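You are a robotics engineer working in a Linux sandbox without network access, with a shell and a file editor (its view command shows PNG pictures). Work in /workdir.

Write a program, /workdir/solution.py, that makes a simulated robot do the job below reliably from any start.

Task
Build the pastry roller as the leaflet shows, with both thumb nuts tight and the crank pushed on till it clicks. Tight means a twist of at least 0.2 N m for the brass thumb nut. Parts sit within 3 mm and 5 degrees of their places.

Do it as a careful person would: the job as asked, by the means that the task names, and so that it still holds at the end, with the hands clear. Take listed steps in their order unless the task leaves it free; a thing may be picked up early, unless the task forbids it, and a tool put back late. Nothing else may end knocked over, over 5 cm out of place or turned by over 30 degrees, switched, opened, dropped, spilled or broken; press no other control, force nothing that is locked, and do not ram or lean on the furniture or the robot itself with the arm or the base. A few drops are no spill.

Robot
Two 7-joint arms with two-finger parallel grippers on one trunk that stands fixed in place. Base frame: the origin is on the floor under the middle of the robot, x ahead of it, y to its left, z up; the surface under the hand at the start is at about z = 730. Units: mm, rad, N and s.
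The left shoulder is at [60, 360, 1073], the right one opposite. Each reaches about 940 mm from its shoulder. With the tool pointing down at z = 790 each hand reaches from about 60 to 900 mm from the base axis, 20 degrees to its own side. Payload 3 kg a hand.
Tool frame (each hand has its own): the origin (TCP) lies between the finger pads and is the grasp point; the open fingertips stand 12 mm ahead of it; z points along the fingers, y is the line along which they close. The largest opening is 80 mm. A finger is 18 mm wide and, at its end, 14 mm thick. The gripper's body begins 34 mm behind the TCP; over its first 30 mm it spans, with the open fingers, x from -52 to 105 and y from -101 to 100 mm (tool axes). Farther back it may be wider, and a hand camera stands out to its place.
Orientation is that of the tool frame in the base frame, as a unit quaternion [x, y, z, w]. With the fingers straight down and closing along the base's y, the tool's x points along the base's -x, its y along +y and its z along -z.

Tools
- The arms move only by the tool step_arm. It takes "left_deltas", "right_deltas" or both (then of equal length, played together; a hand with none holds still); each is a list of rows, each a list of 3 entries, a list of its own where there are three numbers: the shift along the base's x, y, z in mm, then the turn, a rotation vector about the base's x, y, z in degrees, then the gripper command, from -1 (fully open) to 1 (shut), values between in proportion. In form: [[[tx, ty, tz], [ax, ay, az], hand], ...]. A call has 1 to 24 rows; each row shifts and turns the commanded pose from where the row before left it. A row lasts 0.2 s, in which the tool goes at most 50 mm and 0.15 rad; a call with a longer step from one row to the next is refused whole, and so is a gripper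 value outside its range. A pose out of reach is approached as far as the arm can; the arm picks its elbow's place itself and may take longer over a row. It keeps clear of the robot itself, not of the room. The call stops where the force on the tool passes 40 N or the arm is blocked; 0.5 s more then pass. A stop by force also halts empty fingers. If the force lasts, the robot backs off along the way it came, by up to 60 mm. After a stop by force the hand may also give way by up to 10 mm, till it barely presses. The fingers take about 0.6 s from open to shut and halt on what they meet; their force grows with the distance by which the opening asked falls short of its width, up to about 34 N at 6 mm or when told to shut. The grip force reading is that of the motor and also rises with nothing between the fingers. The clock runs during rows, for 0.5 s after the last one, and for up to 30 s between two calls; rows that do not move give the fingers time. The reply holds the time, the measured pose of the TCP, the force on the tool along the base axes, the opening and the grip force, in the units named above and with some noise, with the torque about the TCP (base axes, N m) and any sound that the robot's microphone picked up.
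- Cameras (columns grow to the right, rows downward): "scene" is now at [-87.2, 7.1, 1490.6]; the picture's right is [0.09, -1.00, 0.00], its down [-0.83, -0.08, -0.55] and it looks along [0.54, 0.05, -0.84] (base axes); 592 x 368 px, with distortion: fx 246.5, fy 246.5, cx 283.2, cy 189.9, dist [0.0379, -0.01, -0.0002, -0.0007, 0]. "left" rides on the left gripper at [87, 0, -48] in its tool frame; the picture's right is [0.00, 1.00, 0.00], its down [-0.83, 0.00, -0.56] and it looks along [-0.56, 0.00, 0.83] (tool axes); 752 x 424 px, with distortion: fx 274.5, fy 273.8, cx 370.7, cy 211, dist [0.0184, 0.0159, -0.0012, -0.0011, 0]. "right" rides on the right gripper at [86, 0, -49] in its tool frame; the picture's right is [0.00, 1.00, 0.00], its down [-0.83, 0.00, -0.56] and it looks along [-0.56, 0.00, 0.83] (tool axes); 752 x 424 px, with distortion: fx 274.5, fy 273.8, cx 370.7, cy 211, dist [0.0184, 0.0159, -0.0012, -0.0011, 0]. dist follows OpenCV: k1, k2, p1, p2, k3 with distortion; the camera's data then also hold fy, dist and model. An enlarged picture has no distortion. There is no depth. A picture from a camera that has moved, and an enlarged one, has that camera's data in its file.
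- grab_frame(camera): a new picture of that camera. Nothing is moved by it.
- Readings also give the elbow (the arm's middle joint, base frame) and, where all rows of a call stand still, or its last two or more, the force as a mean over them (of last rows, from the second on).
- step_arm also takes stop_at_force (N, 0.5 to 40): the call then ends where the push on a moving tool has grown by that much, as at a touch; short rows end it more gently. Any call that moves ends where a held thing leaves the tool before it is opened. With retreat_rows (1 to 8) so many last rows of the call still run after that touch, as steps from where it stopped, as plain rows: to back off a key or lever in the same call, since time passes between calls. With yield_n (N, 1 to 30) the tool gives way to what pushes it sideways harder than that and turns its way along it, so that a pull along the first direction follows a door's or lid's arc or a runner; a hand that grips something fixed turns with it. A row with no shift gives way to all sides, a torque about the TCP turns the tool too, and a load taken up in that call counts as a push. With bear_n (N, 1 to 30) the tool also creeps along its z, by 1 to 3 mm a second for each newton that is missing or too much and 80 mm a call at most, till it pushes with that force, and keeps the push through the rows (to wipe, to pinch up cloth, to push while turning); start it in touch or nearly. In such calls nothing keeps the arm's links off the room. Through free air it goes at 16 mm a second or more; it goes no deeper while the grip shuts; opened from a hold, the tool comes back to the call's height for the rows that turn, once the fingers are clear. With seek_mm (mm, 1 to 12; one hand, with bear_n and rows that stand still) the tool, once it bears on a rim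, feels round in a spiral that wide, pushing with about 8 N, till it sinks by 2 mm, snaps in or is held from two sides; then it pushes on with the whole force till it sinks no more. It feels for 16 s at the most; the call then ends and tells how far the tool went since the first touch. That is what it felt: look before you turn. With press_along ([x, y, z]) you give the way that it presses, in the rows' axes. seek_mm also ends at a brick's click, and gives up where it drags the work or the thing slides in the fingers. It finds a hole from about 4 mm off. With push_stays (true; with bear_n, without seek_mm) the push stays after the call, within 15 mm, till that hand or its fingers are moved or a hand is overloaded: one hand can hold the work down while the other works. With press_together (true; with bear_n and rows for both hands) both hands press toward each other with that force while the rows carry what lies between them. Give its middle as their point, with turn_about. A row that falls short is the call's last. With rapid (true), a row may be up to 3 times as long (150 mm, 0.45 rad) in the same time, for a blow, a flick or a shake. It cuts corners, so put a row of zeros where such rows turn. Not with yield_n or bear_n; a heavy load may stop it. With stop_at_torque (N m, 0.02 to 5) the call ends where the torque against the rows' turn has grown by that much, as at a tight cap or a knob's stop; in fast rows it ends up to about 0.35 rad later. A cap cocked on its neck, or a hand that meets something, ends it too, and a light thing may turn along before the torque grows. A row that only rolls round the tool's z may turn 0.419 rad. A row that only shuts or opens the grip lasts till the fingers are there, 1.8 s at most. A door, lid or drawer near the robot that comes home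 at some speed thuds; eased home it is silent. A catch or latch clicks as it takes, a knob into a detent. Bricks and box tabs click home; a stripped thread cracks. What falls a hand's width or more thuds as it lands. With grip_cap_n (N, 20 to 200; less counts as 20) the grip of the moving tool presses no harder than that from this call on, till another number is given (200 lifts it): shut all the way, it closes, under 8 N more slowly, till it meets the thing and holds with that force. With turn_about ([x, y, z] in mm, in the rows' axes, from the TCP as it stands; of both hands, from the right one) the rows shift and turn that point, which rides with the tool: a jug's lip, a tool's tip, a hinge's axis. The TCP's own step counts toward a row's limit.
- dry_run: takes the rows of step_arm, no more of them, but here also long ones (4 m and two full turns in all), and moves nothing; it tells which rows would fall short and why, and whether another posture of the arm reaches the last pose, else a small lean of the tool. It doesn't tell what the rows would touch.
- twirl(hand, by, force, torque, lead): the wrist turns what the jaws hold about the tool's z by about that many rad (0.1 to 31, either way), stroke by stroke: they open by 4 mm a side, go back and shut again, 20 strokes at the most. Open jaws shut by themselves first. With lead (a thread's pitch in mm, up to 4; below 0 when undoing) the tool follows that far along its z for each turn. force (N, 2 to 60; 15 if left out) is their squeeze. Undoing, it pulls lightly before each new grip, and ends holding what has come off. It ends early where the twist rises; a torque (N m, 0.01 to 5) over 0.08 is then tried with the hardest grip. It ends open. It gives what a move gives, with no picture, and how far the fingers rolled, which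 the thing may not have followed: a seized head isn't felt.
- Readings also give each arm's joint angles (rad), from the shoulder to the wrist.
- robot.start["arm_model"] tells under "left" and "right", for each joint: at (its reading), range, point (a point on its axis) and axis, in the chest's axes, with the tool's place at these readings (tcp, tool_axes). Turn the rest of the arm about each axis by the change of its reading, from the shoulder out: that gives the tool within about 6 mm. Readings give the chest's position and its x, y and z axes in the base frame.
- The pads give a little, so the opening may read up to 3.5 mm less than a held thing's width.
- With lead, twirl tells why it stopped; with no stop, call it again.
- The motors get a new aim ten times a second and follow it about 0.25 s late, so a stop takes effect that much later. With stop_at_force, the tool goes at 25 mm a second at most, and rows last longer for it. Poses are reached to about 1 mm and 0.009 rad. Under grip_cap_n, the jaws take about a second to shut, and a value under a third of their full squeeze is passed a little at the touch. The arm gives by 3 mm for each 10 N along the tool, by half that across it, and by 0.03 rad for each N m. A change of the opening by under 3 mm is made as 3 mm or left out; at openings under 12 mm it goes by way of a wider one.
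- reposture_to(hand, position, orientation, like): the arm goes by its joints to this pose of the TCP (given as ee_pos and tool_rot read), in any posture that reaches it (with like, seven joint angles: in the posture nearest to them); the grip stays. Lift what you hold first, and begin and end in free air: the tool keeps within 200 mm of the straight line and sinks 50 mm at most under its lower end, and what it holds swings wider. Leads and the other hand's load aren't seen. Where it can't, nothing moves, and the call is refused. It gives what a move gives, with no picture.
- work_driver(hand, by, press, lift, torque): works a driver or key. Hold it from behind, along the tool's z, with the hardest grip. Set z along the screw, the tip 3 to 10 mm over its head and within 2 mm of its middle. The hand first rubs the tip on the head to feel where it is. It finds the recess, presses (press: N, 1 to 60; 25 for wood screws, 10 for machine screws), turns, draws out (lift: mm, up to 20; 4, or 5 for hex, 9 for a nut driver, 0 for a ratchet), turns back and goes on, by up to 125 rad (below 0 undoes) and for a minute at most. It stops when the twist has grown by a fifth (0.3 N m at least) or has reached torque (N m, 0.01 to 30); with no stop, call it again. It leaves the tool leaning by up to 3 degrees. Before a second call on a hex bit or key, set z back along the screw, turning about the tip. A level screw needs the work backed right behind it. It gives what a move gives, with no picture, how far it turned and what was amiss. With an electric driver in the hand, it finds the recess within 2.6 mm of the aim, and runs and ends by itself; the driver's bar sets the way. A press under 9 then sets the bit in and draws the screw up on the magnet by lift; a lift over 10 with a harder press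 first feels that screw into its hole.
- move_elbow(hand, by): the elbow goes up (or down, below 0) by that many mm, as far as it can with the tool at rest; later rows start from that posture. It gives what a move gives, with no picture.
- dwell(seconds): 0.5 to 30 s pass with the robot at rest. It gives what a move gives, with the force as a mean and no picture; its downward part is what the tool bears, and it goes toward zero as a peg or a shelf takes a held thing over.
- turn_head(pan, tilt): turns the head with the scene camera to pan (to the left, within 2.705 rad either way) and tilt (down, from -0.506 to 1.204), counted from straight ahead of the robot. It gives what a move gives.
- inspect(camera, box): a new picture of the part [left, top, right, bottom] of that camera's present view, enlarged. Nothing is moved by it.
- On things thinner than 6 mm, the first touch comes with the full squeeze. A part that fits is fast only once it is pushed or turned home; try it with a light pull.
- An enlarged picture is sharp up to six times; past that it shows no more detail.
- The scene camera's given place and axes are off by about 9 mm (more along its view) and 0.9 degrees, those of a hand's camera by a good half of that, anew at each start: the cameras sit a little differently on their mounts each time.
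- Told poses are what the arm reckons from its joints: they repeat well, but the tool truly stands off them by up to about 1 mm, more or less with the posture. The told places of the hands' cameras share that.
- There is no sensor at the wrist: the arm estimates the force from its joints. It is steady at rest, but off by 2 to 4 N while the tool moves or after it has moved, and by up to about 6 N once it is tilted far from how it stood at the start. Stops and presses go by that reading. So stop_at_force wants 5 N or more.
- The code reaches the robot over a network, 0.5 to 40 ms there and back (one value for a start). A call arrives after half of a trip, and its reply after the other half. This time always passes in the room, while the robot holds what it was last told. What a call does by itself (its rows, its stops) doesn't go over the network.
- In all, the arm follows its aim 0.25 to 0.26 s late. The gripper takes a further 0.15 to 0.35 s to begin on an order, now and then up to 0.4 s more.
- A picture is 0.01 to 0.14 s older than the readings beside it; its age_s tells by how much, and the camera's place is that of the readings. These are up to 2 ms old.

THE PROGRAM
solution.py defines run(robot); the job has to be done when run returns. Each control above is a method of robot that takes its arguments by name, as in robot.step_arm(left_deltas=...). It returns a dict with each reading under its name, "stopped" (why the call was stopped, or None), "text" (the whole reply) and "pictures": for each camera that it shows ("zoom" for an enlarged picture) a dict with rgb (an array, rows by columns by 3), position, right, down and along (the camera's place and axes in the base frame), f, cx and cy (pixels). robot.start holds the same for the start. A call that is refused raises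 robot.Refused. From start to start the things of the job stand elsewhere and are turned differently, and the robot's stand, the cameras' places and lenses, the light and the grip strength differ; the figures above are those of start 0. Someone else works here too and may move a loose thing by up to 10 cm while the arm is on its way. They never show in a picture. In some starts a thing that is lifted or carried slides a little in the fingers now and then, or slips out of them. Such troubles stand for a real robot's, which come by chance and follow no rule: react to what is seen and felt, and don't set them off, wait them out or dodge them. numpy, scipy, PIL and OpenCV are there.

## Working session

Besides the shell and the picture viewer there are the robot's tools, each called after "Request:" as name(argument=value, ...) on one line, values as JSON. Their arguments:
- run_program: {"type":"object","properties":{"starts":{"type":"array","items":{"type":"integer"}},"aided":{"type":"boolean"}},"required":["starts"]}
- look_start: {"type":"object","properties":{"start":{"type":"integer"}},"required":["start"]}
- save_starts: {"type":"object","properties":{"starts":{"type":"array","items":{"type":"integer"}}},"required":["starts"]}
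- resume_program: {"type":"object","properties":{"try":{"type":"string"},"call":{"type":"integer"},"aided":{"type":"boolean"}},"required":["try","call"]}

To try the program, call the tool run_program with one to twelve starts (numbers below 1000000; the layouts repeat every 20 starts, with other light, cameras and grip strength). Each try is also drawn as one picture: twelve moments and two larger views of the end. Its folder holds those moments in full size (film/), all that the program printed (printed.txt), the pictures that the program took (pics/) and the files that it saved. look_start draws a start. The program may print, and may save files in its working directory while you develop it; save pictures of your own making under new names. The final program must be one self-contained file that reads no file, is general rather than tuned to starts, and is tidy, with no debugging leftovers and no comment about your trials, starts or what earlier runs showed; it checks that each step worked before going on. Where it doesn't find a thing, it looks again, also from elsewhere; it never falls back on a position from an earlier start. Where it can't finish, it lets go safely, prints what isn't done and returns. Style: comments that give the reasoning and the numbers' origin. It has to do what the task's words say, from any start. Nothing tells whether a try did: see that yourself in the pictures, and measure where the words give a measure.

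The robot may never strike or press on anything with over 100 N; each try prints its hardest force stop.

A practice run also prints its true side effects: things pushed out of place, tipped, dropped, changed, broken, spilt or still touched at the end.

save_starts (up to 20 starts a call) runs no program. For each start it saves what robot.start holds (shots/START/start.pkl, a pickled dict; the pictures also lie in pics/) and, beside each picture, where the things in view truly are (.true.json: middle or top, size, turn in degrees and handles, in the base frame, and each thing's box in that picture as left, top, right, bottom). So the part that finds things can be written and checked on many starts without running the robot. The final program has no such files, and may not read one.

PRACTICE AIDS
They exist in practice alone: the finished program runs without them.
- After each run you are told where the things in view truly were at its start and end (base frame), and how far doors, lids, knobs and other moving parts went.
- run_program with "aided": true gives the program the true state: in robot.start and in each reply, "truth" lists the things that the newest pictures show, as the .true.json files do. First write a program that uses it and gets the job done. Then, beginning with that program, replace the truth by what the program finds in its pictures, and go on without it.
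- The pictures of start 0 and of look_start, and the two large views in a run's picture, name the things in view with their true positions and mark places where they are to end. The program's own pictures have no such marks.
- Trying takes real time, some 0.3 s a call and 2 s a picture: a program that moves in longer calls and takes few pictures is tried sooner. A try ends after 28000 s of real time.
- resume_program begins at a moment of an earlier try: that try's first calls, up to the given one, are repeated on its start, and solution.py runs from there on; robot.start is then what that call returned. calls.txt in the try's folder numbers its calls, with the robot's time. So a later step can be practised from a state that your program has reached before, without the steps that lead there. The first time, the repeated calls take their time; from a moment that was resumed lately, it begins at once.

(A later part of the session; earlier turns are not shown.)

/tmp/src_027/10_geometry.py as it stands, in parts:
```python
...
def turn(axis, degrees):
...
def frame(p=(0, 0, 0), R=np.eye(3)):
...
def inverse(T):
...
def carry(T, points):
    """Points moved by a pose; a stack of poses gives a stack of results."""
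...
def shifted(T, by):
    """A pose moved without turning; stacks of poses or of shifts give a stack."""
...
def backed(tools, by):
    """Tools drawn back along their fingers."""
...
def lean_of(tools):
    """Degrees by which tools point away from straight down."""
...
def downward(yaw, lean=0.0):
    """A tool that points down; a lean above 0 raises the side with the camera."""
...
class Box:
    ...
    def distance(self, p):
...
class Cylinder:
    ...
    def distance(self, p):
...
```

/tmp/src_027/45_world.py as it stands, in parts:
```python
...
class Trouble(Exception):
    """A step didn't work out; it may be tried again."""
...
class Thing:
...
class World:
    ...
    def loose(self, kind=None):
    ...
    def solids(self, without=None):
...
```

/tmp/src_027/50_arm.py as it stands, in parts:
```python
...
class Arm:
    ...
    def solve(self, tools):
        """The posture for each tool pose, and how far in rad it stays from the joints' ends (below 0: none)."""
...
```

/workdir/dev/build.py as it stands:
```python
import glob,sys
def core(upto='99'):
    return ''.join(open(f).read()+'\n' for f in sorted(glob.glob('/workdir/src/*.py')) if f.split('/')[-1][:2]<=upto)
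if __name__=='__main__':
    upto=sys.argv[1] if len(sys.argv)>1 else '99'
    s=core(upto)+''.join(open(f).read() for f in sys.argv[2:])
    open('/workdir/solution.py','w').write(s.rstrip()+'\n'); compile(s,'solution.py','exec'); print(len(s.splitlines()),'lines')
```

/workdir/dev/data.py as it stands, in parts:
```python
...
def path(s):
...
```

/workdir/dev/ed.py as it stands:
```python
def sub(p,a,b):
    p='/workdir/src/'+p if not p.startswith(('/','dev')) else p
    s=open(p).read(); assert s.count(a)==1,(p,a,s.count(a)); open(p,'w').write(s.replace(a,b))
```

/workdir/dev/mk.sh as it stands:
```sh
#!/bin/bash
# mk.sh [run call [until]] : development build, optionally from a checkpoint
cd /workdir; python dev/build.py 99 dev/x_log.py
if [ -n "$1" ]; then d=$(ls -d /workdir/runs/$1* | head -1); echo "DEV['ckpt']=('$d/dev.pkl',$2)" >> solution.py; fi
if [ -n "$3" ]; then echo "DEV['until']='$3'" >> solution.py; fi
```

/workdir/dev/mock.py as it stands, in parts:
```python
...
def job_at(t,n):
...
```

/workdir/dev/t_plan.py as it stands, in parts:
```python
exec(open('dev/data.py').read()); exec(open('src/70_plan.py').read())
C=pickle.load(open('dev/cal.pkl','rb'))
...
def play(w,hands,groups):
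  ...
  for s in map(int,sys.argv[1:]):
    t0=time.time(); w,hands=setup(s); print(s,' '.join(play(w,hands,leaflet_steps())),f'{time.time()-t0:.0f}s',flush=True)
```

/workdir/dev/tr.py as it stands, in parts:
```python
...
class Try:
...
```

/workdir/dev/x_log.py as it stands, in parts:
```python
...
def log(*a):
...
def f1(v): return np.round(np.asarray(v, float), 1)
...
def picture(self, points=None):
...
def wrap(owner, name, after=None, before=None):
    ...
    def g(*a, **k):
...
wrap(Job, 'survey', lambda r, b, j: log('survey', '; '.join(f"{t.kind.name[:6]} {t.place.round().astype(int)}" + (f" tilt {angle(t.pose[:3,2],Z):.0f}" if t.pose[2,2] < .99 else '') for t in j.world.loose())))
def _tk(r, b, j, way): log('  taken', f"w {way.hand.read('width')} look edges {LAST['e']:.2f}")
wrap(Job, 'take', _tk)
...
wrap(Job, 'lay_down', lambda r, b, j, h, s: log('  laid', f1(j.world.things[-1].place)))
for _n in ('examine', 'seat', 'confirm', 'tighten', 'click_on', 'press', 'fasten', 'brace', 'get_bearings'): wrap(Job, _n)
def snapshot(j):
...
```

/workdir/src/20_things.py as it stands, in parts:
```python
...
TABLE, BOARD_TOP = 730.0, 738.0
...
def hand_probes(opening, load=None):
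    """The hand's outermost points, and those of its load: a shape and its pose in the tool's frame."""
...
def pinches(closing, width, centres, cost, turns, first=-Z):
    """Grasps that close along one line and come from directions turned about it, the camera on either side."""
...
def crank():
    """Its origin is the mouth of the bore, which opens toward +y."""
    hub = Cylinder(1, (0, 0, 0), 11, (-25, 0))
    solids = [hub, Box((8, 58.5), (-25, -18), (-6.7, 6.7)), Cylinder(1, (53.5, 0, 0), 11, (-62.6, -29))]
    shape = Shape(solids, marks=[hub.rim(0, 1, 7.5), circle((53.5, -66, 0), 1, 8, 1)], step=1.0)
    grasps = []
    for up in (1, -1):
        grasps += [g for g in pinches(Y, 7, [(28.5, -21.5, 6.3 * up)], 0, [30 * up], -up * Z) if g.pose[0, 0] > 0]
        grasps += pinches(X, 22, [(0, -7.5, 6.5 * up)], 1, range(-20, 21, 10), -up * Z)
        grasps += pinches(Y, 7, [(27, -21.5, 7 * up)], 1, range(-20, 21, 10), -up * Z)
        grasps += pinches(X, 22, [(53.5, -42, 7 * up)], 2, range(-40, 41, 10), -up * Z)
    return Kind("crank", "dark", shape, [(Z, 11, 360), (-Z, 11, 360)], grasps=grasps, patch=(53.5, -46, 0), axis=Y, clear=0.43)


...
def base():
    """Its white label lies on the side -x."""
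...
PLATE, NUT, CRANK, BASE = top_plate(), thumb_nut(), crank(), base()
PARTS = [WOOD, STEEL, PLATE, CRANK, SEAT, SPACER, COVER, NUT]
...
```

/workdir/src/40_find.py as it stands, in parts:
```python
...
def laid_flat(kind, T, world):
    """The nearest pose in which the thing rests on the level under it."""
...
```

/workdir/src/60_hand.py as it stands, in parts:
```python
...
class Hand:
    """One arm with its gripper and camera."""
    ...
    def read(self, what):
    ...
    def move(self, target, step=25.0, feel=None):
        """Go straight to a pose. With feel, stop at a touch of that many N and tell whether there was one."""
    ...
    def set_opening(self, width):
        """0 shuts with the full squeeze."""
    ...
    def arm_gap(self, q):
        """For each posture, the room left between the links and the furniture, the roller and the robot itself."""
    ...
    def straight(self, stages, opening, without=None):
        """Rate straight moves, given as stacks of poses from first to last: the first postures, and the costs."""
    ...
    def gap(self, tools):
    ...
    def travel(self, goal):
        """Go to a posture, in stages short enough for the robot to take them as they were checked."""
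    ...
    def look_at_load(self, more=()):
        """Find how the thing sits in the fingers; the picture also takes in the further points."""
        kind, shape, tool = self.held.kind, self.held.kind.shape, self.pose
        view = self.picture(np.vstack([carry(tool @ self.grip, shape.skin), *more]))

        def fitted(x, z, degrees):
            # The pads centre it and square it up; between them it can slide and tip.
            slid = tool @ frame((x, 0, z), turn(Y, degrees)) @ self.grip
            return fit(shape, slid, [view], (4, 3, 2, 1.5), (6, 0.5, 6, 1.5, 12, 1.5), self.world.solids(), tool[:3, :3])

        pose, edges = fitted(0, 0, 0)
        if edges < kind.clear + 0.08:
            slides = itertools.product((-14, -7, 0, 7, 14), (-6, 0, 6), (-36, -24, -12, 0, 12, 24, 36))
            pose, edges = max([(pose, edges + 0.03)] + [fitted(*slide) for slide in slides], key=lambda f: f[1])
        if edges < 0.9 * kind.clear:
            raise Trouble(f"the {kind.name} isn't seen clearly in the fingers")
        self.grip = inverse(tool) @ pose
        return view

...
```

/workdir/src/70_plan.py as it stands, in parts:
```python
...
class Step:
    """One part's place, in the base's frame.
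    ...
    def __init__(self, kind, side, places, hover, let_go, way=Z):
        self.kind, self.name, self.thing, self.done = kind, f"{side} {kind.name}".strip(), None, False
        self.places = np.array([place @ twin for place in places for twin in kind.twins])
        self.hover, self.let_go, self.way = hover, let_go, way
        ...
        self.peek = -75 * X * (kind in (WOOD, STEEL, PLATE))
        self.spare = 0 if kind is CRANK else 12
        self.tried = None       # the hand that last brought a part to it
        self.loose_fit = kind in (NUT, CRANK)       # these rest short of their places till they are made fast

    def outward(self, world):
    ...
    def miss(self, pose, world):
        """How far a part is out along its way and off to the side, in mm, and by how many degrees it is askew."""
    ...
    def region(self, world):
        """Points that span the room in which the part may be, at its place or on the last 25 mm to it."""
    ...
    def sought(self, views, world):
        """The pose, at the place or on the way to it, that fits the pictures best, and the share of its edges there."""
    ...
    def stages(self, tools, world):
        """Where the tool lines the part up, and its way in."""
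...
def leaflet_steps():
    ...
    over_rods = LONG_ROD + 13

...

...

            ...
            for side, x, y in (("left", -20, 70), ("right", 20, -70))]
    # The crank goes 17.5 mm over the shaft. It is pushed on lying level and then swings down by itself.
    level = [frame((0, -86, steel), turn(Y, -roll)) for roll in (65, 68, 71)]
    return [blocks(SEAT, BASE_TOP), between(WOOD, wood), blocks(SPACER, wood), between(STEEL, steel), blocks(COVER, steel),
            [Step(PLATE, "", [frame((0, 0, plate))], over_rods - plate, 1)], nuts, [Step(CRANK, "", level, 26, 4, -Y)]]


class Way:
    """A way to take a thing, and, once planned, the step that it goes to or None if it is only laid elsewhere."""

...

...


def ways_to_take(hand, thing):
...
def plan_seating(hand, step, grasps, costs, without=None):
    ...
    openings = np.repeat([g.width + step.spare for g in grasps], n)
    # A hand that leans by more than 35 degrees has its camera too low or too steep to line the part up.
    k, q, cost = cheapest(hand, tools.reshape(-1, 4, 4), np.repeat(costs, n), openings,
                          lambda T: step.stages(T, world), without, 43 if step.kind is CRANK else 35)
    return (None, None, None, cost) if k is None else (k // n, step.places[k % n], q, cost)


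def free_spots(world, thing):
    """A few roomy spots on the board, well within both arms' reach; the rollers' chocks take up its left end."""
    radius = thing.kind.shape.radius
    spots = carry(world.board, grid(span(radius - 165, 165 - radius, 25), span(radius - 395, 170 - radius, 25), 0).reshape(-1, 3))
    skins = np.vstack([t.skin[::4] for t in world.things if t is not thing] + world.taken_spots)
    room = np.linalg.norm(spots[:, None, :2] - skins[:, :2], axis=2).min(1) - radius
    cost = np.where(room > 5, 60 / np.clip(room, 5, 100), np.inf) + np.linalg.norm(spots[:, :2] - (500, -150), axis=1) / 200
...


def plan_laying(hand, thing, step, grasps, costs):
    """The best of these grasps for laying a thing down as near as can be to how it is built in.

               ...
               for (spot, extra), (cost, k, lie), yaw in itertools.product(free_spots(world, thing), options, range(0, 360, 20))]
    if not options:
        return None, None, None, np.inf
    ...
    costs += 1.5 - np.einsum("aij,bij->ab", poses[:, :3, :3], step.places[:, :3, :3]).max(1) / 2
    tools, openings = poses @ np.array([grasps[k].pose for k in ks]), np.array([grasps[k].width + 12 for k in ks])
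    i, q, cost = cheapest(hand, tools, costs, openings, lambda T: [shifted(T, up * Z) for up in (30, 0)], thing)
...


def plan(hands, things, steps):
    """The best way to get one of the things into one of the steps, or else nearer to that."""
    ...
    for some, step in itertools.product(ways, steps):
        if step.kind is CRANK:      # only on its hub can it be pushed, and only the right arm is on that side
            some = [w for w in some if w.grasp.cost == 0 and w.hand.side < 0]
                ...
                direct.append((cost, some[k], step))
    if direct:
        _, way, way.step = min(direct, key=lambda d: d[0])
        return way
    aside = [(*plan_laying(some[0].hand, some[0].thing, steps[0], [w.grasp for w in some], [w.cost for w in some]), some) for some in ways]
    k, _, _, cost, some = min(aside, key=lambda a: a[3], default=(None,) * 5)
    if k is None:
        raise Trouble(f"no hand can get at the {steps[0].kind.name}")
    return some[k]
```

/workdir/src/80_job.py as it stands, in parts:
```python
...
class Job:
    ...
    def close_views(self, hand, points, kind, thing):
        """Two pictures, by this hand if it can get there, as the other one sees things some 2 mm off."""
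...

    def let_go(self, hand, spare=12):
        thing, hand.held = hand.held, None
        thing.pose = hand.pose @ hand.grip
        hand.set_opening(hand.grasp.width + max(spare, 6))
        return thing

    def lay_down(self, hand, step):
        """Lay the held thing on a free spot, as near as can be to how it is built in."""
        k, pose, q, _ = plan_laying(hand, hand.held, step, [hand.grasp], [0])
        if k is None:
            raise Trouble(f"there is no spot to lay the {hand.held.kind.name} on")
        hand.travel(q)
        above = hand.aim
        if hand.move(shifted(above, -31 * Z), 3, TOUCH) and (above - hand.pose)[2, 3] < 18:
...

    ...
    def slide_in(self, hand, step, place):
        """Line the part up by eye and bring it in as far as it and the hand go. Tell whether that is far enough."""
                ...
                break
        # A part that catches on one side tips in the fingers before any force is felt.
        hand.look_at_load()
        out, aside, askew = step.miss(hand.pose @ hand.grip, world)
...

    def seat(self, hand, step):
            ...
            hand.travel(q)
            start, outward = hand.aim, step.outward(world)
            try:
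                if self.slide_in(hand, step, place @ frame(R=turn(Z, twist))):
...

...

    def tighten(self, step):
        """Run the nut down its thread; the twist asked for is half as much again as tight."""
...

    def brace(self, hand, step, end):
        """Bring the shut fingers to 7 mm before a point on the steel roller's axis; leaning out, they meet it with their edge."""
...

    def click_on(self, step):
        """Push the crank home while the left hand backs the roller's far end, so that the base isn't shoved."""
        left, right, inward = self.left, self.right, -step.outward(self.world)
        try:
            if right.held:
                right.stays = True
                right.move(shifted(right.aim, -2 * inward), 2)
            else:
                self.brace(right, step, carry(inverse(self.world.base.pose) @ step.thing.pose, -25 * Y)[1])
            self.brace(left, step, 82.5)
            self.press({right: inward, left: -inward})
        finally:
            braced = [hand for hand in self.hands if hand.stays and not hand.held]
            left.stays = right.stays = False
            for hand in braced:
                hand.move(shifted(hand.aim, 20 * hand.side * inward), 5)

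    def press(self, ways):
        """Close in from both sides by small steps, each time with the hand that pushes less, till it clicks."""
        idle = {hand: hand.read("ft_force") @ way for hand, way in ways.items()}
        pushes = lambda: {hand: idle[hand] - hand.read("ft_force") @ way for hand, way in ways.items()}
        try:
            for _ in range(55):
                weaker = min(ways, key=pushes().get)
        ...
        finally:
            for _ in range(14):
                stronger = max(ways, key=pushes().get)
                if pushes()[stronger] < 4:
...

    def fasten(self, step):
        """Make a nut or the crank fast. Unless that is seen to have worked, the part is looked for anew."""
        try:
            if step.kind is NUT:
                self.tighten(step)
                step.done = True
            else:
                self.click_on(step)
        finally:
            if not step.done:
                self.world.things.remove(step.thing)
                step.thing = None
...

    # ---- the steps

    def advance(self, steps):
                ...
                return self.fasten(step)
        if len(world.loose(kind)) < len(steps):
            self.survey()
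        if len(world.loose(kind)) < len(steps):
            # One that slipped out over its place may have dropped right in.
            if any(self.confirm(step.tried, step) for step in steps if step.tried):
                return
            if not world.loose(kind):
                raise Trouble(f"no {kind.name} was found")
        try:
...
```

```bash
cd /workdir; export OMP_NUM_THREADS=1; rm -rf /tmp/src_030; cp -r src /tmp/src_030; cat > /tmp/e2.py <<'E'
exec(open('/workdir/dev/ed.py').read())
def between(p,a,b,new):
    p='/workdir/src/'+p; s=open(p).read(); i=s.index(a); j=s.index(b,i); open(p,'w').write(s[:i]+new+s[j:])
# ---- plan
sub('70_plan.py','''        self.spare = 0 if kind is CRANK else 12
        self.tried = None       # the hand that last brought a part to it
        self.loose_fit = kind in (NUT, CRANK)       # these rest short of their places till they are made fast
''','''        # The fingers want room to open, and past a lean of 35 degrees the camera is too low to line a part up.
        # The crank can't have that much: it is held close beside the top plate, by a hand that leans about so far.
        self.spare, self.most_lean = (0, 43) if kind is CRANK else (12, 35)
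        self.tried = None       # the hand that last brought a part to it
''')
sub('70_plan.py','''    # The crank goes 17.5 mm over the shaft. It is pushed on lying level and then swings down by itself.
    level = [frame((0, -86, steel), turn(Y, -roll)) for roll in (65, 68, 71)]
''','''    # The crank goes 17.5 mm over the shaft. With its arm raised, the finger on the roller's side clears the frame;
    # once let go, it swings down by itself. Taken upside down, it is raised to the other side.
    raised = [frame((0, -86, steel), turn(Y, side * off - 90)) for side in (1, -1) for off in (25, 22, 19)]
''')
sub('70_plan.py','Step(CRANK, "", level,','Step(CRANK, "", raised,')
sub('70_plan.py','''    # A hand that leans by more than 35 degrees has its camera too low or too steep to line the part up.
''','')
sub('70_plan.py','without, 43 if step.kind is CRANK else 35)','without, step.most_lean)')
between('70_plan.py','def plan_laying(','    if not options:','''def plan_laying(hand, thing, step, grasps, costs, unlike=()):
    """The best of these grasps for laying a thing down as near as can be to how it is built in, and unlike some poses.

    Returns the grasp's index, the thing's pose, the posture over it and the cost.
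    """
    kind, world, lies = thing.kind, hand.world, []
    rests = {(rest @ twin)[2].round(2).tobytes(): rest @ twin for rest, _ in kind.rests for twin in kind.twins}.values()
    for (k, grasp), rest, tilt in itertools.product(enumerate(grasps), rests, (0, -10, 10)):
        # Let go 10 degrees off, a block or a nut still drops on the face that is down.
        R = turn(rest[:3, :3] @ grasp.pose[:3, 1], tilt) @ rest[:3, :3]
        lean = lean_of(frame(R=R) @ grasp.pose)
        if lean < Hand.LEAN:
            quarters = round(1 - (step.places[:, 2, :3] @ rest[2, :3]).max())       # the quarter turns still wanting
            lies.append((costs[k] + QUARTER * quarters + abs(tilt) / 10 + (lean / 25) ** 2, quarters, k, R, (lean / 25) ** 2))
    options, wanted = [], [8, 8, 8]
    for cost, quarters, k, R, counted in sorted(lies, key=lambda lie: lie[0]):
        lie = frame(-(kind.shape.skin @ R[2]).min() * Z, R)
        corners = hand_probes(grasps[k].width + 12)
        # Where the fingertips would touch down first, the thing is let go up to 5 mm over the board.
        drop = max(0, Hand.ROOM + 0.2 - carry(lie @ grasps[k].pose, corners)[:, 2].min())
        if drop < 5 and wanted[quarters]:
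            wanted[quarters] -= 1
            options.append((cost - counted + drop / 3, k, shifted(lie, drop * Z)))
    options = [(cost + extra, k, frame(spot, turn(Z, yaw)) @ lie)
               for (spot, extra), (cost, k, lie), yaw in itertools.product(free_spots(world, thing), options, range(0, 360, 20))]
''')
sub('70_plan.py','''    tools, openings = poses @''','''    for other in unlike:
        costs += 1.5 * (np.linalg.norm((poses - other)[:, :2, 3], axis=1) < 30) + 4 * ((poses * other)[:, :3, :3].sum((1, 2)) > 2.6)
    tools, openings = poses @''')
between('70_plan.py','    if direct:\n','    return some[k]\n','''    if direct:
        cost, way, way.step = min(direct, key=lambda d: d[0])
        way.cost = cost
        return way
    aside = [(*plan_laying(some[0].hand, some[0].thing, steps[0], [w.grasp for w in some], [w.cost for w in some]), some) for some in ways]
    k, _, _, cost, some = min(aside, key=lambda a: a[3], default=(None,) * 5)
    if k is None:
        raise Trouble(f"no hand can get at the {steps[0].kind.name}")
    some[k].cost = cost + QUARTER
''')
sub('70_plan.py','''    return some[k]
''','''    return some[k]


def plan_aside(hand, step):
    """Where to lay the held thing such that it is well taken from there: its pose, and the posture over it."""
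    thing, options = hand.held, []
    for _ in range(6):
        k, pose, q, cost = plan_laying(hand, thing, step, [hand.grasp], [0], [option[1] for option in options])
        if k is None:
            raise Trouble(f"there is no spot to lay the {thing.kind.name} on")
        try:
            then = plan([hand, hand.other], [Thing(thing.kind, laid_flat(thing.kind, pose, hand.world))], [step]).cost
        except Trouble:
            then = np.inf
        options.append((cost + then, pose, q))
        if then < QUARTER:
            break
    return min(options, key=lambda option: option[0])[1:]
''')
sub('70_plan.py','''class Way:
''','''QUARTER = 30.0      # the cost of taking and laying a thing once more, as for a quarter turn; no awkward posture costs as much


class Way:
''')
sub('70_plan.py','''# only on its hub can it be pushed, and only the right arm is on that side''','''# only one grasp bears the push, and only the right arm is on that side''')
# ---- hand
sub('60_hand.py','''        if edges < kind.clear + 0.08:
''','''        # The crank is seen end-on, where one that has both slid and tipped looks like one that hasn't moved.
        if edges < kind.clear + (0 if kind is CRANK else 0.08):
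''')
# ---- job
between('80_job.py','    def let_go(','        hand.travel(q)\n','''    def let_go(self, hand, spare=12):
        thing, hand.held = hand.held, None
        thing.pose = hand.pose @ hand.grip
        hand.set_opening(hand.grasp.width + spare)
        return thing

    def lay_down(self, hand, step):
        """Lay the held thing on a free spot, as near as can be to how it is built in."""
        pose, q = plan_aside(hand, step)
''')
sub('80_job.py','''        # A part that catches on one side tips in the fingers before any force is felt.
''','''        if step.kind is CRANK:      # the pads fix it along the shaft, and it gets that far only over the shaft
            return still_out() < step.let_go + 3
        # A part that catches on one side tips in the fingers before any force is felt.
''')
between('80_job.py','            start, outward = hand.aim, step.outward(world)\n','    def tighten(','''            start = hand.aim
            try:
                if self.slide_in(hand, step, place @ frame(R=turn(Z, twist))):
                    self.click_on(step) if step.kind is CRANK else self.let_go(hand)
            except Trouble:
                hand.shunned.append(q)
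                raise
            finally:
                self.withdraw(hand, step, start)
            if not hand.held:
                return
        raise Trouble(f"the {step.name} doesn't go in as it is held")

    def withdraw(self, hand, step, start):
        """Go back the way the part came; only a crank that has clicked is let go, and left along the fingers."""
        if step.kind is CRANK and hand.held and self.world.clicked:
            self.let_go(hand, 6)
        if step.kind is CRANK and not hand.held:
            hand.move(backed(hand.aim, 60), 10)
        else:
            outward = step.outward(self.world)
            hand.move(shifted(hand.aim, max((start - hand.aim)[:3, 3] @ outward, 0) * outward), 10)

    def confirm(self, hand, step):
        """Whether the part is in its place, or a nut on its rod. A hand close by looks first from there."""
        world, place, points = self.world, self.world.base.pose @ step.places[0], step.region(self.world)
        # A nut waits on its thread's start, and the crank shares the roller's 2 mm of end play.
        most_out = {NUT: step.let_go + 5, CRANK: 4.5}.get(step.kind, 2.5)
        for near in (True, False) if np.linalg.norm((hand.pose - place)[:3, 3]) < 170 else (False,):
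            pose, edges = step.sought([hand.picture(points)] if near else self.close_views(hand, points, step.kind, None), world)
            out, aside, askew = step.miss(pose, world)
            if edges > step.kind.clear * (1 if near else 0.9) and out < most_out and aside < 2.5 and askew < 4:
                # The rods hold the other parts closer to their places than a picture tells.
                step.thing = Thing(step.kind, pose if step.kind in (NUT, CRANK) else place, True)
                step.done = step.kind is not NUT
                world.things.append(step.thing)
                return True
        return False

''')
between('80_job.py','    def brace(','    def press(','''    def click_on(self, step):
        """Push the crank home while the left hand's shut fingers back the roller's far end, so that the base isn't shoved."""
        left, right, inward = self.left, self.right, -step.outward(self.world)
        # Leaning out by 20 degrees, they meet the axle's end, 82.5 mm from the middle, with their tips' edge.
        edge = lambda out: frame((0, 82.5 + out, step.places[0, 2, 3]), downward(-90, -20))
        before, close = self.world.base.pose @ np.array([edge(25), edge(7)]) @ frame((9, 0, -12))
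        right.stays = True
        try:
            right.move(shifted(right.aim, -2 * inward), 2)      # takes off what push is left from sliding it on
            q, cost = left.straight([before[None], close[None]], 0)
            if cost[0] == np.inf:
                raise Trouble("the left hand can't get at the steel roller's end")
            left.set_opening(0)
            left.travel(q[0])
            left.stays = True
            left.move(close, 5)
            self.press({right: inward, left: -inward})
        finally:
            braced, left.stays, right.stays = left.stays, False, False
            if braced:
                left.move(shifted(left.aim, 20 * inward), 5)

''')
between('80_job.py','    def fasten(','    # ---- the steps','''    def fasten(self, step):
        """Tighten a nut. Unless that is seen to have worked, the nut is looked for anew."""
        try:
            self.tighten(step)
            step.done = True
        finally:
            if not step.done:
                self.world.things.remove(step.thing)
                step.thing = None

''')
sub('80_job.py','''        if len(world.loose(kind)) < len(steps):
            # One that slipped out over its place may have dropped right in.
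            if any(self.confirm(step.tried, step) for step in steps if step.tried):
                return
''','''        # One that slipped out over its place may have dropped right in; but a crank is on only if it has clicked.
        if world.clicked if kind is CRANK else len(world.loose(kind)) < len(steps):
            if any(self.confirm(step.tried, step) for step in steps if step.tried):
                return
''')
sub('80_job.py','''            if not world.loose(kind):
                raise Trouble(f"no {kind.name} was found")''','''        if not world.loose(kind):
            raise Trouble(f"no {kind.name} was found")''')
sub('80_job.py','for _ in range(14):\n                if todo','for _ in range(25):\n                if todo')
sub('dev/x_log.py',"'fasten', 'brace', ","'fasten', ")
sub('dev/x_log.py',"def _tk(","wrap(None, 'plan_aside', lambda r, b, *a: log('  aside to', f1(r[0][:3, 3]), 'up', f1(r[0][2, :3])))\ndef _tk(")
E
python /tmp/e2.py; bash dev/mk.sh; sed -n '/^def plan(/,$p' src/70_plan.py
```

```text
2000 lines
def plan(hands, things, steps):
    """The best way to get one of the things into one of the steps, or else nearer to that."""
    direct, ways = [], [ways for thing in things for hand in hands if (ways := ways_to_take(hand, thing))]
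    for some, step in itertools.product(ways, steps):
        if step.kind is CRANK:      # only one grasp bears the push, and only the right arm is on that side
            some = [w for w in some if w.grasp.cost == 0 and w.hand.side < 0]
        if some:
            k, _, _, cost = plan_seating(some[0].hand, step, [w.grasp for w in some], [w.cost for w in some], some[0].thing)
            if k is not None:
                direct.append((cost, some[k], step))
    if direct:
        cost, way, way.step = min(direct, key=lambda d: d[0])
        way.cost = cost
        return way
    aside = [(*plan_laying(some[0].hand, some[0].thing, steps[0], [w.grasp for w in some], [w.cost for w in some]), some) for some in ways]
    k, _, _, cost, some = min(aside, key=lambda a: a[3], default=(None,) * 5)
    if k is None:
        raise Trouble(f"no hand can get at the {steps[0].kind.name}")
    some[k].cost = cost + QUARTER
    return some[k]


def plan_aside(hand, step):
    """Where to lay the held thing such that it is well taken from there: its pose, and the posture over it."""
    thing, options = hand.held, []
    for _ in range(6):
        k, pose, q, cost = plan_laying(hand, thing, step, [hand.grasp], [0], [option[1] for option in options])
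        if k is None:
            raise Trouble(f"there is no spot to lay the {thing.kind.name} on")
        try:
            then = plan([hand, hand.other], [Thing(thing.kind, laid_flat(thing.kind, pose, hand.world))], [step]).cost
        except Trouble:
            then = np.inf
        options.append((cost + then, pose, q))
        if then < QUARTER:
            break
    return min(options, key=lambda option: option[0])[1:]
```

```bash
cd /workdir; export OMP_NUM_THREADS=1; cat > dev/t_lay.py <<'E'
exec(open('/workdir/dev/mock.py').read())
import os
rng=np.random.default_rng(int(sys.argv[1])); kinds=eval(sys.argv[2]); N=int(sys.argv[3])
names=[os.path.basename(d) for d in sorted(glob.glob('/workdir/runs/02[67]_*'))]
for it in range(N):
    name=names[rng.integers(len(names))]; kind=kinds[it%len(kinds)]; t=Try(name)
    j=job_at(t,min(t.D['ck'])); gi=[g[0].kind for g in j.groups].index(kind)
    ns=[n for n,c in sorted(t.D['ck'].items()) if all(s[0] for g in c['steps'][:gi] for s in g) and any(PARTS[k] is kind and not b for k,P,b,e in c['things'] if k<len(PARTS))]
    if not ns: continue
    j=job_at(t,ns[0]); w=j.world; steps=j.groups[gi]; th=w.loose(kind)[0]; w.things.remove(th)
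    ri=rng.integers(1,len(kind.rests)) if len(kind.rests)>1 else 0
    while True:
        p=carry(w.board,(rng.uniform(-140,140),rng.uniform(-370,170),0)); p[2]=BOARD_TOP
        th.pose=frame(p,turn(Z,rng.uniform(0,360)))@kind.rests[ri][0]
        if min(s.distance(carry(inverse(P),th.skin)).min() for s,P in w.solids())>3: break
    w.things.append(th); hist=[]; t0=time.time(); room=min(s.distance(carry(inverse(P),th.skin)).min() for s,P in w.solids(th))
    start=th.place.round()
    for k in range(7):
        try: way=plan(j.hands,[th],steps)
        except Trouble as e: hist.append('NOWAY'); break
        if way.step: hist.append(f'direct {way.cost:.0f}'); break
        h=way.hand; h.held,h.grip=th,inverse(way.grasp.pose); h.readings[h.name+'_width']=way.grasp.width-0.5; w.things.remove(th); ln=lean_of(th.pose@way.grasp.pose)
        try: pose,q=plan_aside(h,steps[0])
        except Trouble as e: hist.append('NOLAY'); break
        h.held=None; th.pose=laid_flat(kind,pose,w); w.things.append(th); hist.append(f"{h.name[0]} w{way.grasp.width} {ln:.0f}/{lean_of(pose@way.grasp.pose):.0f} up {th.pose[2,:3].round().astype(int).tolist()}")
    print(name[-2:],kind.name[:6],'rest',ri,start[:2],f'room {room:.0f}',hist,f'{time.time()-t0:.0f}s',flush=True)
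E
(timeout 560 python dev/t_lay.py 1 "[SEAT,SPACER,COVER]" 24 > /tmp/l1.txt 2>&1 &); timeout 560 python dev/t_lay.py 2 "[NUT,NUT,CRANK]" 24 > /tmp/l2.txt 2>&1; sleep 5; cat /tmp/l1.txt /tmp/l2.txt
```

```text
64 bronze rest 2 [ 521. -304.] room 26 ['r w18 40/40 up [0, 0, 1]', 'direct 1'] 7s
57 white  rest 1 [ 408. -418.] room 12 ['r w58 20/60 up [0, 0, 1]', 'direct 1'] 6s
71 black  rest 2 [547.  43.] room 4 ['r w18 10/10 up [0, 1, 0]', 'direct 10'] 6s
50 bronze rest 2 [ 442. -116.] room 75 ['direct 10'] 2s
61 white  rest 1 [ 564. -232.] room 110 ['r w58 40/40 up [0, 0, 1]', 'direct 1'] 7s
50 black  rest 3 [674.  57.] room 27 ['l w58 0/0 up [0, 0, -1]', 'r w18 50/30 up [0, 1, 0]', 'direct 12'] 22s
74 bronze rest 1 [288. -97.] room 34 ['r w58 40/40 up [0, 0, 1]', 'direct 1'] 7s
59 white  rest 2 [ 665. -303.] room 44 ['r w18 30/50 up [0, 0, 1]', 'direct 1'] 8s
49 black  rest 3 [ 725. -230.] room 93 ['r w18 30/50 up [0, 1, 0]', 'direct 11'] 5s
59 bronze rest 1 [478.  80.] room 57 ['r w58 50/30 up [0, 0, 1]', 'direct 1'] 6s
71 white  rest 2 [ 586. -234.] room 63 ['r w18 30/50 up [0, 0, 1]', 'direct 1'] 8s
71 black  rest 2 [515. -37.] room 36 ['direct 10'] 2s
75 bronze rest 3 [ 397. -172.] room 46 ['l w18 40/40 up [0, 1, 0]', 'direct 12'] 5s
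71 white  rest 1 [ 639. -250.] room 37 ['r w58 30/50 up [0, 0, 1]', 'direct 1'] 7s
73 black  rest 1 [ 587. -349.] room 55 ['r w58 30/50 up [0, 0, 1]', 'direct 1'] 7s
64 bronze rest 1 [ 305. -169.] room 25 ['l w58 30/50 up [0, 0, 1]', 'direct 1'] 6s
65 white  rest 1 [ 582. -149.] room 80 ['l w58 30/50 up [0, 0, 1]', 'direct 1'] 7s
73 black  rest 1 [ 375. -244.] room 53 ['r w58 50/30 up [0, 0, 1]', 'direct 2'] 7s
52 bronze rest 3 [ 290. -130.] room 28 ['r w18 20/60 up [0, 1, 0]', 'direct 13'] 4s
61 white  rest 2 [ 557. -186.] room 74 ['direct 11'] 2s
62 black  rest 2 [ 384. -275.] room 24 ['direct 9'] 1s
52 bronze rest 1 [342. -21.] room 6 ['r w58 20/60 up [0, 0, 1]', 'direct 1'] 4s
73 white  rest 2 [611. -10.] room 19 ['l w18 20/60 up [0, 0, 1]', 'direct 2'] 8s
62 black  rest 1 [ 490. -270.] room 55 ['r w58 30/50 up [0, 0, 1]', 'direct 1'] 5s
71 thumb  rest 1 [538.  57.] room 16 ['r w25.5 30/50 up [0, 0, 1]', 'direct 2'] 23s
59 thumb  rest 2 [ 658. -281.] room 102 ['r w25.5 0/0 up [0, 0, -1]', 'r w25.5 0/0 up [0, 0, -1]', 'r w25.5 0/0 up [0, 0, -1]', 'r w25.5 0/0 up [0, 0, -1]', 'r w25.5 0/0 up [0, 0, -1]', 'r w25.5 0/0 up [0, 0, -1]', 'r w25.5 0/0 up [0, 0, -1]'] 224s
62 crank rest 1 [530. 138.] room 27 ['l w7 10/10 up [0, 0, -1]', 'r w22 0/0 up [0, 0, -1]', 'r w7 0/0 up [0, 0, -1]', 'r w7 0/0 up [0, 0, -1]', 'r w7 0/0 up [0, 0, -1]', 'r w7 0/0 up [0, 0, -1]', 'r w7 0/0 up [0, 0, -1]'] 38s
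58 thumb  rest 1 [ 357. -146.] room 98 ['r w25.5 30/50 up [0, 0, 1]', 'direct 1'] 14s
60 thumb  rest 2 [ 473. -162.] room 112 ['r w25.5 0/0 up [0, 0, -1]', 'r w25.5 0/0 up [0, 0, -1]', 'r w25.5 0/0 up [0, 0, -1]', 'r w25.5 0/0 up [0, 0, -1]', 'r w25.5 0/0 up [0, 0, -1]', 'r w25.5 0/0 up [0, 0, -1]', 'r w25.5 0/0 up [0, 0, -1]'] 169s
73 crank rest 1 [ 383. -274.] room 200 ['l w7 0/0 up [0, 0, -1]', 'r w22 0/0 up [0, 0, -1]', 'r w22 0/0 up [0, 0, -1]', 'r w22 0/0 up [0, 0, -1]', 'r w22 0/0 up [0, 0, -1]', 'r w22 0/0 up [0, 0, -1]', 'r w22 0/0 up [0, 0, -1]'] 31s
```

```bash
cd /workdir; export OMP_NUM_THREADS=1; pkill -f t_lay; cat > /tmp/t11.py <<'E'
exec(open('/workdir/dev/mock.py').read())
import collections
t=Try('026_start60')
def at(kind):
    j=job_at(t,min(t.D['ck'])); gi=[g[0].kind for g in j.groups].index(kind)
    ns=[n for n,c in sorted(t.D['ck'].items()) if all(s[0] for g in c['steps'][:gi] for s in g)]
    j=job_at(t,ns[0]); return j,j.groups[gi],j.world.loose(kind)[0]
j,steps,th=at(NUT); w=j.world
th.pose=frame((473,-162,738))@NUT.rests[2][0]
ways=ways_to_take(j.right,th)
print(collections.Counter((x.grasp.width,round(float(lean_of(th.pose@x.grasp.pose))),round(float((th.pose@x.grasp.pose)[2,3]))) for x in ways))
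rests={(rest @ twin)[2].round(2).tobytes(): rest @ twin for rest, _ in NUT.rests for twin in NUT.twins}.values()
print(len(rests))
seen=collections.Counter()
for x in ways:
    g=x.grasp
    for rest in rests:
      for tilt in (0,-10,10):
        R = turn(rest[:3, :3] @ g.pose[:3, 1], tilt) @ rest[:3, :3]
        lean = lean_of(frame(R=R) @ g.pose)
        if lean<62 and abs(rest[2,2])<.1:
            lie = frame(-(NUT.shape.skin @ R[2]).min() * Z, R)
            drop = max(0, Hand.ROOM + 0.2 - carry(lie @ g.pose, hand_probes(g.width+12))[:, 2].min())
            if drop<12: seen[(round(float(lean_of(th.pose@g.pose))),round(float(lean)),tilt,round(drop,1))]+=1
print(seen)
j,steps,th=at(CRANK); w=j.world
th.pose=frame((473,-200,738))@CRANK.rests[1][0]
for g in CRANK.grasps:
    if g.cost==0:
        for P in steps[0].places:
            T=(w.base.pose@P@g.pose)[None]
            if lean_of(T)[0]<50:
                st=steps[0].stages(T,w); q,sl=j.right.arm.solve(st[0])
                print(g.pose[:3,3],lean_of(T),T[0,:3,2],[w.gap(s,7,th) for s in st],sl,j.right.arm_gap(q))
E
python /tmp/t11.py
```

```text
Counter({(25.5, 20, 756): 21, (25.5, 10, 756): 21, (25.5, 30, 756): 10, (25.5, 0, 756): 10, (25.5, 40, 756): 6, (25.5, 50, 756): 4})
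29
Counter({(20, 60, -10, np.float64(10.2)): 7, (50, 33, 10, np.float64(9.6)): 6, (30, 52, -10, np.float64(9.3)): 6, (30, 50, -10, np.float64(1.1)): 4, (30, 52, -10, np.float64(9.2)): 4, (20, 60, -10, np.float64(10.1)): 3, (50, 30, 10, np.float64(1.3)): 2, (50, 30, 10, np.float64(1.4)): 2, (50, 33, 10, np.float64(9.5)): 2, (30, 50, -10, np.float64(1.0)): 1})
[ 28.5 -21.5   6.3] [34.75] [ 0.57  0.   -0.82] [array([12.22]), array([12.22]), array([9.81]), array([3.52])] [0.51] [59.97]
[ 28.5 -21.5   6.3] [37.75] [ 0.61  0.   -0.79] [array([12.25]), array([12.25]), array([9.87]), array([2.91])] [0.5] [59.9]
[ 28.5 -21.5   6.3] [40.75] [ 0.65  0.   -0.76] [array([12.46]), array([12.46]), array([9.94]), array([1.92])] [0.49] [60.08]
[ 28.5 -21.5  -6.3] [35.25] [-0.58  0.   -0.82] [array([-4.12]), array([-4.12]), array([-4.12]), array([-4.12])] [0.89] [59.93]
[ 28.5 -21.5  -6.3] [38.25] [-0.62  0.   -0.79] [array([-5.15]), array([-5.15]), array([-5.15]), array([-5.15])] [0.93] [59.87]
[ 28.5 -21.5  -6.3] [41.25] [-0.66  0.   -0.75] [array([-5.53]), array([-5.53]), array([-5.53]), array([-5.53])] [0.98] [60.05]
```

```bash
cd /workdir; export OMP_NUM_THREADS=1; cat > /tmp/e3.py <<'E'
exec(open('/workdir/dev/ed.py').read())
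sub('70_plan.py','''radius, 25), 0).reshape(-1, 3))
''','''radius, 25), 0).reshape(-1, 3))
    spots[:, 2] = BOARD_TOP
''')
E
python /tmp/e3.py; cat > /tmp/t12.py <<'E'
exec(open('/workdir/dev/mock.py').read())
def at(t,kind):
    j=job_at(t,min(t.D['ck'])); gi=[g[0].kind for g in j.groups].index(kind)
    ns=[n for n,c in sorted(t.D['ck'].items()) if all(s[0] for g in c['steps'][:gi] for s in g)]
    j=job_at(t,ns[0]); return j,j.groups[gi],j.world.loose(kind)[0]
for name in ('026_start60','026_start49','027_start67'):
  j,steps,th=at(Try(name),CRANK); w=j.world; print(name,w.base.place)
  for g in pinches(Y, 7, [(28.5, -21.5, -6.3)], 0, [-30], Z):
    for phi in range(160,215,5):
        T=(w.base.pose@frame((0,-86,85.5),turn(Y,-phi))@g.pose)[None]
        if lean_of(T)[0]<52:
            st=steps[0].stages(T,w)+[T]; q,sl=j.right.arm.solve(st[0])
            print(round(g.pose[0,0],1),phi,lean_of(T).round(),[w.gap(s,7,th)[0].round(1).item() for s in st],sl,j.right.arm_gap(q).round())
E
python /tmp/t12.py
```

```text
026_start60 [424.8   57.74 738.03]
0.9 160 [10.] [9.5, 9.5, 6.5, 1.0, -1.4] [0.38] [62.]
0.9 165 [15.] [12.5, 12.5, 10.0, 1.0, -3.0] [0.37] [61.]
0.9 170 [20.] [13.5, 13.5, 9.9, 1.0, -3.0] [0.37] [60.]
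0.9 175 [25.] [12.7, 12.7, 9.8, 1.0, -1.0] [-0.02] [60.]
0.9 180 [30.] [12.3, 12.3, 9.8, 1.0, -1.0] [-0.25] [60.]
0.9 185 [35.] [12.3, 12.3, 9.8, 2.0, 0.3] [-0.42] [62.]
0.9 190 [40.] [11.9, 11.9, 9.8, 3.7, 2.2] [-0.55] [64.]
0.9 195 [45.] [12.7, 12.7, 10.0, 4.2, 3.0] [0.09] [66.]
0.9 200 [50.] [14.6, 14.6, 9.9, 5.4, 4.4] [0.18] [69.]
-0.9 160 [10.] [9.5, 9.5, 6.5, 1.0, -1.4] [0.38] [62.]
-0.9 165 [15.] [12.5, 12.5, 10.0, 1.0, -3.0] [0.37] [61.]
-0.9 170 [20.] [13.5, 13.5, 9.9, 1.0, -3.0] [0.41] [60.]
-0.9 175 [25.] [12.7, 12.7, 9.8, 1.0, -1.0] [0.46] [60.]
-0.9 180 [30.] [12.3, 12.3, 9.8, 1.0, -1.0] [0.47] [60.]
-0.9 185 [35.] [12.3, 12.3, 9.8, 2.0, 0.3] [0.47] [62.]
-0.9 190 [40.] [11.9, 11.9, 9.8, 3.7, 2.2] [0.46] [64.]
-0.9 195 [45.] [12.7, 12.7, 10.0, 4.2, 3.0] [0.44] [66.]
-0.9 200 [50.] [14.6, 14.6, 9.9, 5.4, 4.4] [0.43] [69.]
026_start49 [675.31  56.4  738.29]
0.9 160 [10.] [9.5, 9.5, 6.5, 1.0, -1.4] [1.05] [62.]
0.9 165 [15.] [12.5, 12.5, 10.0, 1.0, -3.0] [0.93] [61.]
0.9 170 [20.] [13.5, 13.5, 9.9, 1.0, -3.0] [0.8] [60.]
0.9 175 [25.] [12.7, 12.7, 9.8, 1.0, -1.0] [0.68] [60.]
0.9 180 [30.] [12.3, 12.3, 9.8, 1.0, -1.0] [0.56] [60.]
0.9 185 [35.] [12.3, 12.3, 9.8, 2.0, 0.3] [0.45] [62.]
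0.9 190 [40.] [11.9, 11.9, 9.8, 3.7, 2.2] [0.34] [64.]
0.9 195 [45.] [12.7, 12.7, 10.0, 4.2, 3.0] [0.24] [66.]
0.9 200 [50.] [14.6, 14.6, 9.9, 5.4, 4.4] [0.14] [69.]
-0.9 160 [10.] [9.5, 9.5, 6.5, 1.0, -1.4] [1.03] [62.]
-0.9 165 [15.] [12.5, 12.5, 10.0, 1.0, -3.0] [0.93] [61.]
-0.9 170 [20.] [13.5, 13.5, 9.9, 1.0, -3.0] [0.8] [60.]
-0.9 175 [25.] [12.7, 12.7, 9.8, 1.0, -1.0] [0.68] [60.]
-0.9 180 [30.] [12.3, 12.3, 9.8, 1.0, -1.0] [0.56] [60.]
-0.9 185 [35.] [12.3, 12.3, 9.8, 2.0, 0.3] [0.45] [62.]
-0.9 190 [40.] [11.9, 11.9, 9.8, 3.7, 2.2] [0.34] [64.]
-0.9 195 [45.] [12.7, 12.7, 10.0, 4.2, 3.0] [0.24] [66.]
-0.9 200 [50.] [14.6, 14.6, 9.9, 5.4, 4.4] [0.14] [69.]
027_start67 [424.73 -42.52 738.41]
0.9 160 [10.] [9.5, 9.5, 6.5, 1.0, -1.4] [0.21] [62.]
0.9 165 [15.] [12.5, 12.5, 10.0, 1.0, -3.0] [0.25] [61.]
0.9 170 [20.] [13.5, 13.5, 9.9, 1.0, -3.0] [0.13] [60.]
0.9 175 [25.] [12.7, 12.7, 9.8, 1.0, -1.0] [-0.21] [60.]
0.9 180 [30.] [12.3, 12.3, 9.8, 1.0, -1.0] [-0.44] [60.]
0.9 185 [35.] [12.3, 12.3, 9.8, 2.0, 0.3] [0.04] [62.]
0.9 190 [40.] [11.9, 11.9, 9.8, 3.7, 2.2] [0.15] [64.]
0.9 195 [45.] [12.7, 12.7, 10.0, 4.2, 3.0] [0.24] [66.]
0.9 200 [50.] [14.6, 14.6, 9.9, 5.4, 4.4] [0.24] [69.]
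-0.9 160 [10.] [9.5, 9.5, 6.5, 1.0, -1.4] [0.21] [62.]
-0.9 165 [15.] [12.5, 12.5, 10.0, 1.0, -3.0] [0.25] [61.]
-0.9 170 [20.] [13.5, 13.5, 9.9, 1.0, -3.0] [0.32] [60.]
-0.9 175 [25.] [12.7, 12.7, 9.8, 1.0, -1.0] [0.35] [60.]
-0.9 180 [30.] [12.3, 12.3, 9.8, 1.0, -1.0] [0.35] [60.]
-0.9 185 [35.] [12.3, 12.3, 9.8, 2.0, 0.3] [0.33] [62.]
-0.9 190 [40.] [11.9, 11.9, 9.8, 3.7, 2.2] [0.3] [64.]
-0.9 195 [45.] [12.7, 12.7, 10.0, 4.2, 3.0] [0.27] [66.]
-0.9 200 [50.] [14.6, 14.6, 9.9, 5.4, 4.4] [0.24] [69.]
```

```bash
cd /workdir; export OMP_NUM_THREADS=1; cat > /tmp/e4.py <<'E'
exec(open('/workdir/dev/ed.py').read())
sub('70_plan.py','''    # once let go, it swings down by itself. Taken upside down, it is raised to the other side.
    raised = [frame((0, -86, steel), turn(Y, side * off - 90)) for side in (1, -1) for off in (25, 22, 19)]
''','''    # once let go, it swings down by itself. One that lay upside down is brought with its arm toward the robot.
    raised = [frame((0, -86, steel), turn(Y, -degrees)) for degrees in (65, 68, 71, 190, 192)]
''')
sub('20_things.py','''    for up in (1, -1):
        grasps += [g for g in pinches(Y, 7, [(28.5, -21.5, 6.3 * up)], 0, [30 * up], -up * Z) if g.pose[0, 0] > 0]
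''','''    for up in (1, -1):
        # Only a finger flat behind the arm bears the push onto the shaft; leaning, its tip reaches close to the hub.
        grasps += [g for g in pinches(Y, 7, [(28.5, -21.5, 6.3 * up)], 0, [30 * up], -up * Z) if g.pose[0, 0] * up > 0]
''')
E
python /tmp/e4.py; (timeout 400 python dev/t_lay.py 3 "[CRANK]" 14 > /tmp/l1.txt 2>&1 &); timeout 400 python dev/t_lay.py 2 "[NUT]" 9 > /tmp/l2.txt 2>&1; sleep 5; cat /tmp/l1.txt /tmp/l2.txt
```

```text
49 crank rest 1 [571.  99.] room 4 ['r w7 20/10 up [0, 0, -1]', 'direct 9'] 2s
48 crank rest 1 [ 425. -125.] room 27 ['direct 12'] 1s
49 crank rest 1 [ 710. -272.] room 208 ['direct 9'] 0s
73 crank rest 1 [ 622. -229.] room 59 ['r w7 0/0 up [0, 0, -1]', 'direct 12'] 2s
61 crank rest 1 [ 548. -225.] room 136 ['r w7 0/0 up [0, 0, -1]', 'direct 12'] 2s
49 crank rest 1 [ 588. -164.] room 125 ['direct 9'] 0s
75 crank rest 1 [364. -51.] room 13 ['r w22 0/0 up [0, 0, -1]', 'direct 12'] 3s
57 crank rest 1 [ 431. -272.] room 66 ['r w22 0/0 up [0, 0, -1]', 'direct 13'] 2s
49 crank rest 1 [ 707. -215.] room 135 ['direct 9'] 0s
73 crank rest 1 [ 592. -170.] room 56 ['r w7 0/0 up [0, 0, -1]', 'direct 12'] 2s
65 crank rest 1 [ 599. -185.] room 79 ['r w7 0/0 up [0, 0, -1]', 'direct 11'] 1s
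60 crank rest 1 [ 428. -228.] room 181 ['direct 11'] 0s
60 crank rest 1 [ 514. -223.] room 150 ['direct 10'] 0s
71 thumb  rest 1 [538.  57.] room 16 ['r w25.5 30/50 up [0, 0, 1]', 'direct 2'] 24s
59 thumb  rest 2 [ 658. -281.] room 102 ['r w25.5 30/50 up [1, 0, 0]', 'direct 13'] 7s
62 thumb  rest 1 [530. 138.] room 26 ['l w25.5 50/30 up [0, 0, 1]', 'direct 1'] 22s
60 thumb  rest 1 [ 308. -147.] room 17 ['l w25.5 0/0 up [1, 0, 0]', 'l w25.5 30/50 up [0, 0, 1]', 'direct 1'] 35s
66 thumb  rest 2 [ 472. -212.] room 81 ['r w25.5 50/30 up [1, 0, 0]', 'l w25.5 30/50 up [0, 0, 1]', 'direct 1'] 36s
57 thumb  rest 1 [ 448. -375.] room 77 ['r w25.5 30/50 up [0, 0, 1]', 'direct 2'] 26s
75 thumb  rest 1 [ 536. -213.] room 62 ['r w20 10/5 up [1, 0, 0]', 'r w25.5 50/30 up [0, 0, 1]', 'direct 2'] 45s
67 thumb  rest 2 [ 496. -197.] room 48 ['r w25.5 30/50 up [1, 0, 0]', 'l w25.5 30/50 up [0, 0, 1]', 'direct 2'] 41s
64 thumb  rest 2 [ 487. -113.] room 8 ['r w25.5 30/50 up [1, 0, 0]', 'direct 11'] 17s
```

```bash
cd /workdir; export OMP_NUM_THREADS=1; bash dev/mk.sh; rm -rf /tmp/src_031; cp -r src /tmp/src_031; python -m pyflakes solution.py 2>/dev/null | head
```

```text
2002 lines
```

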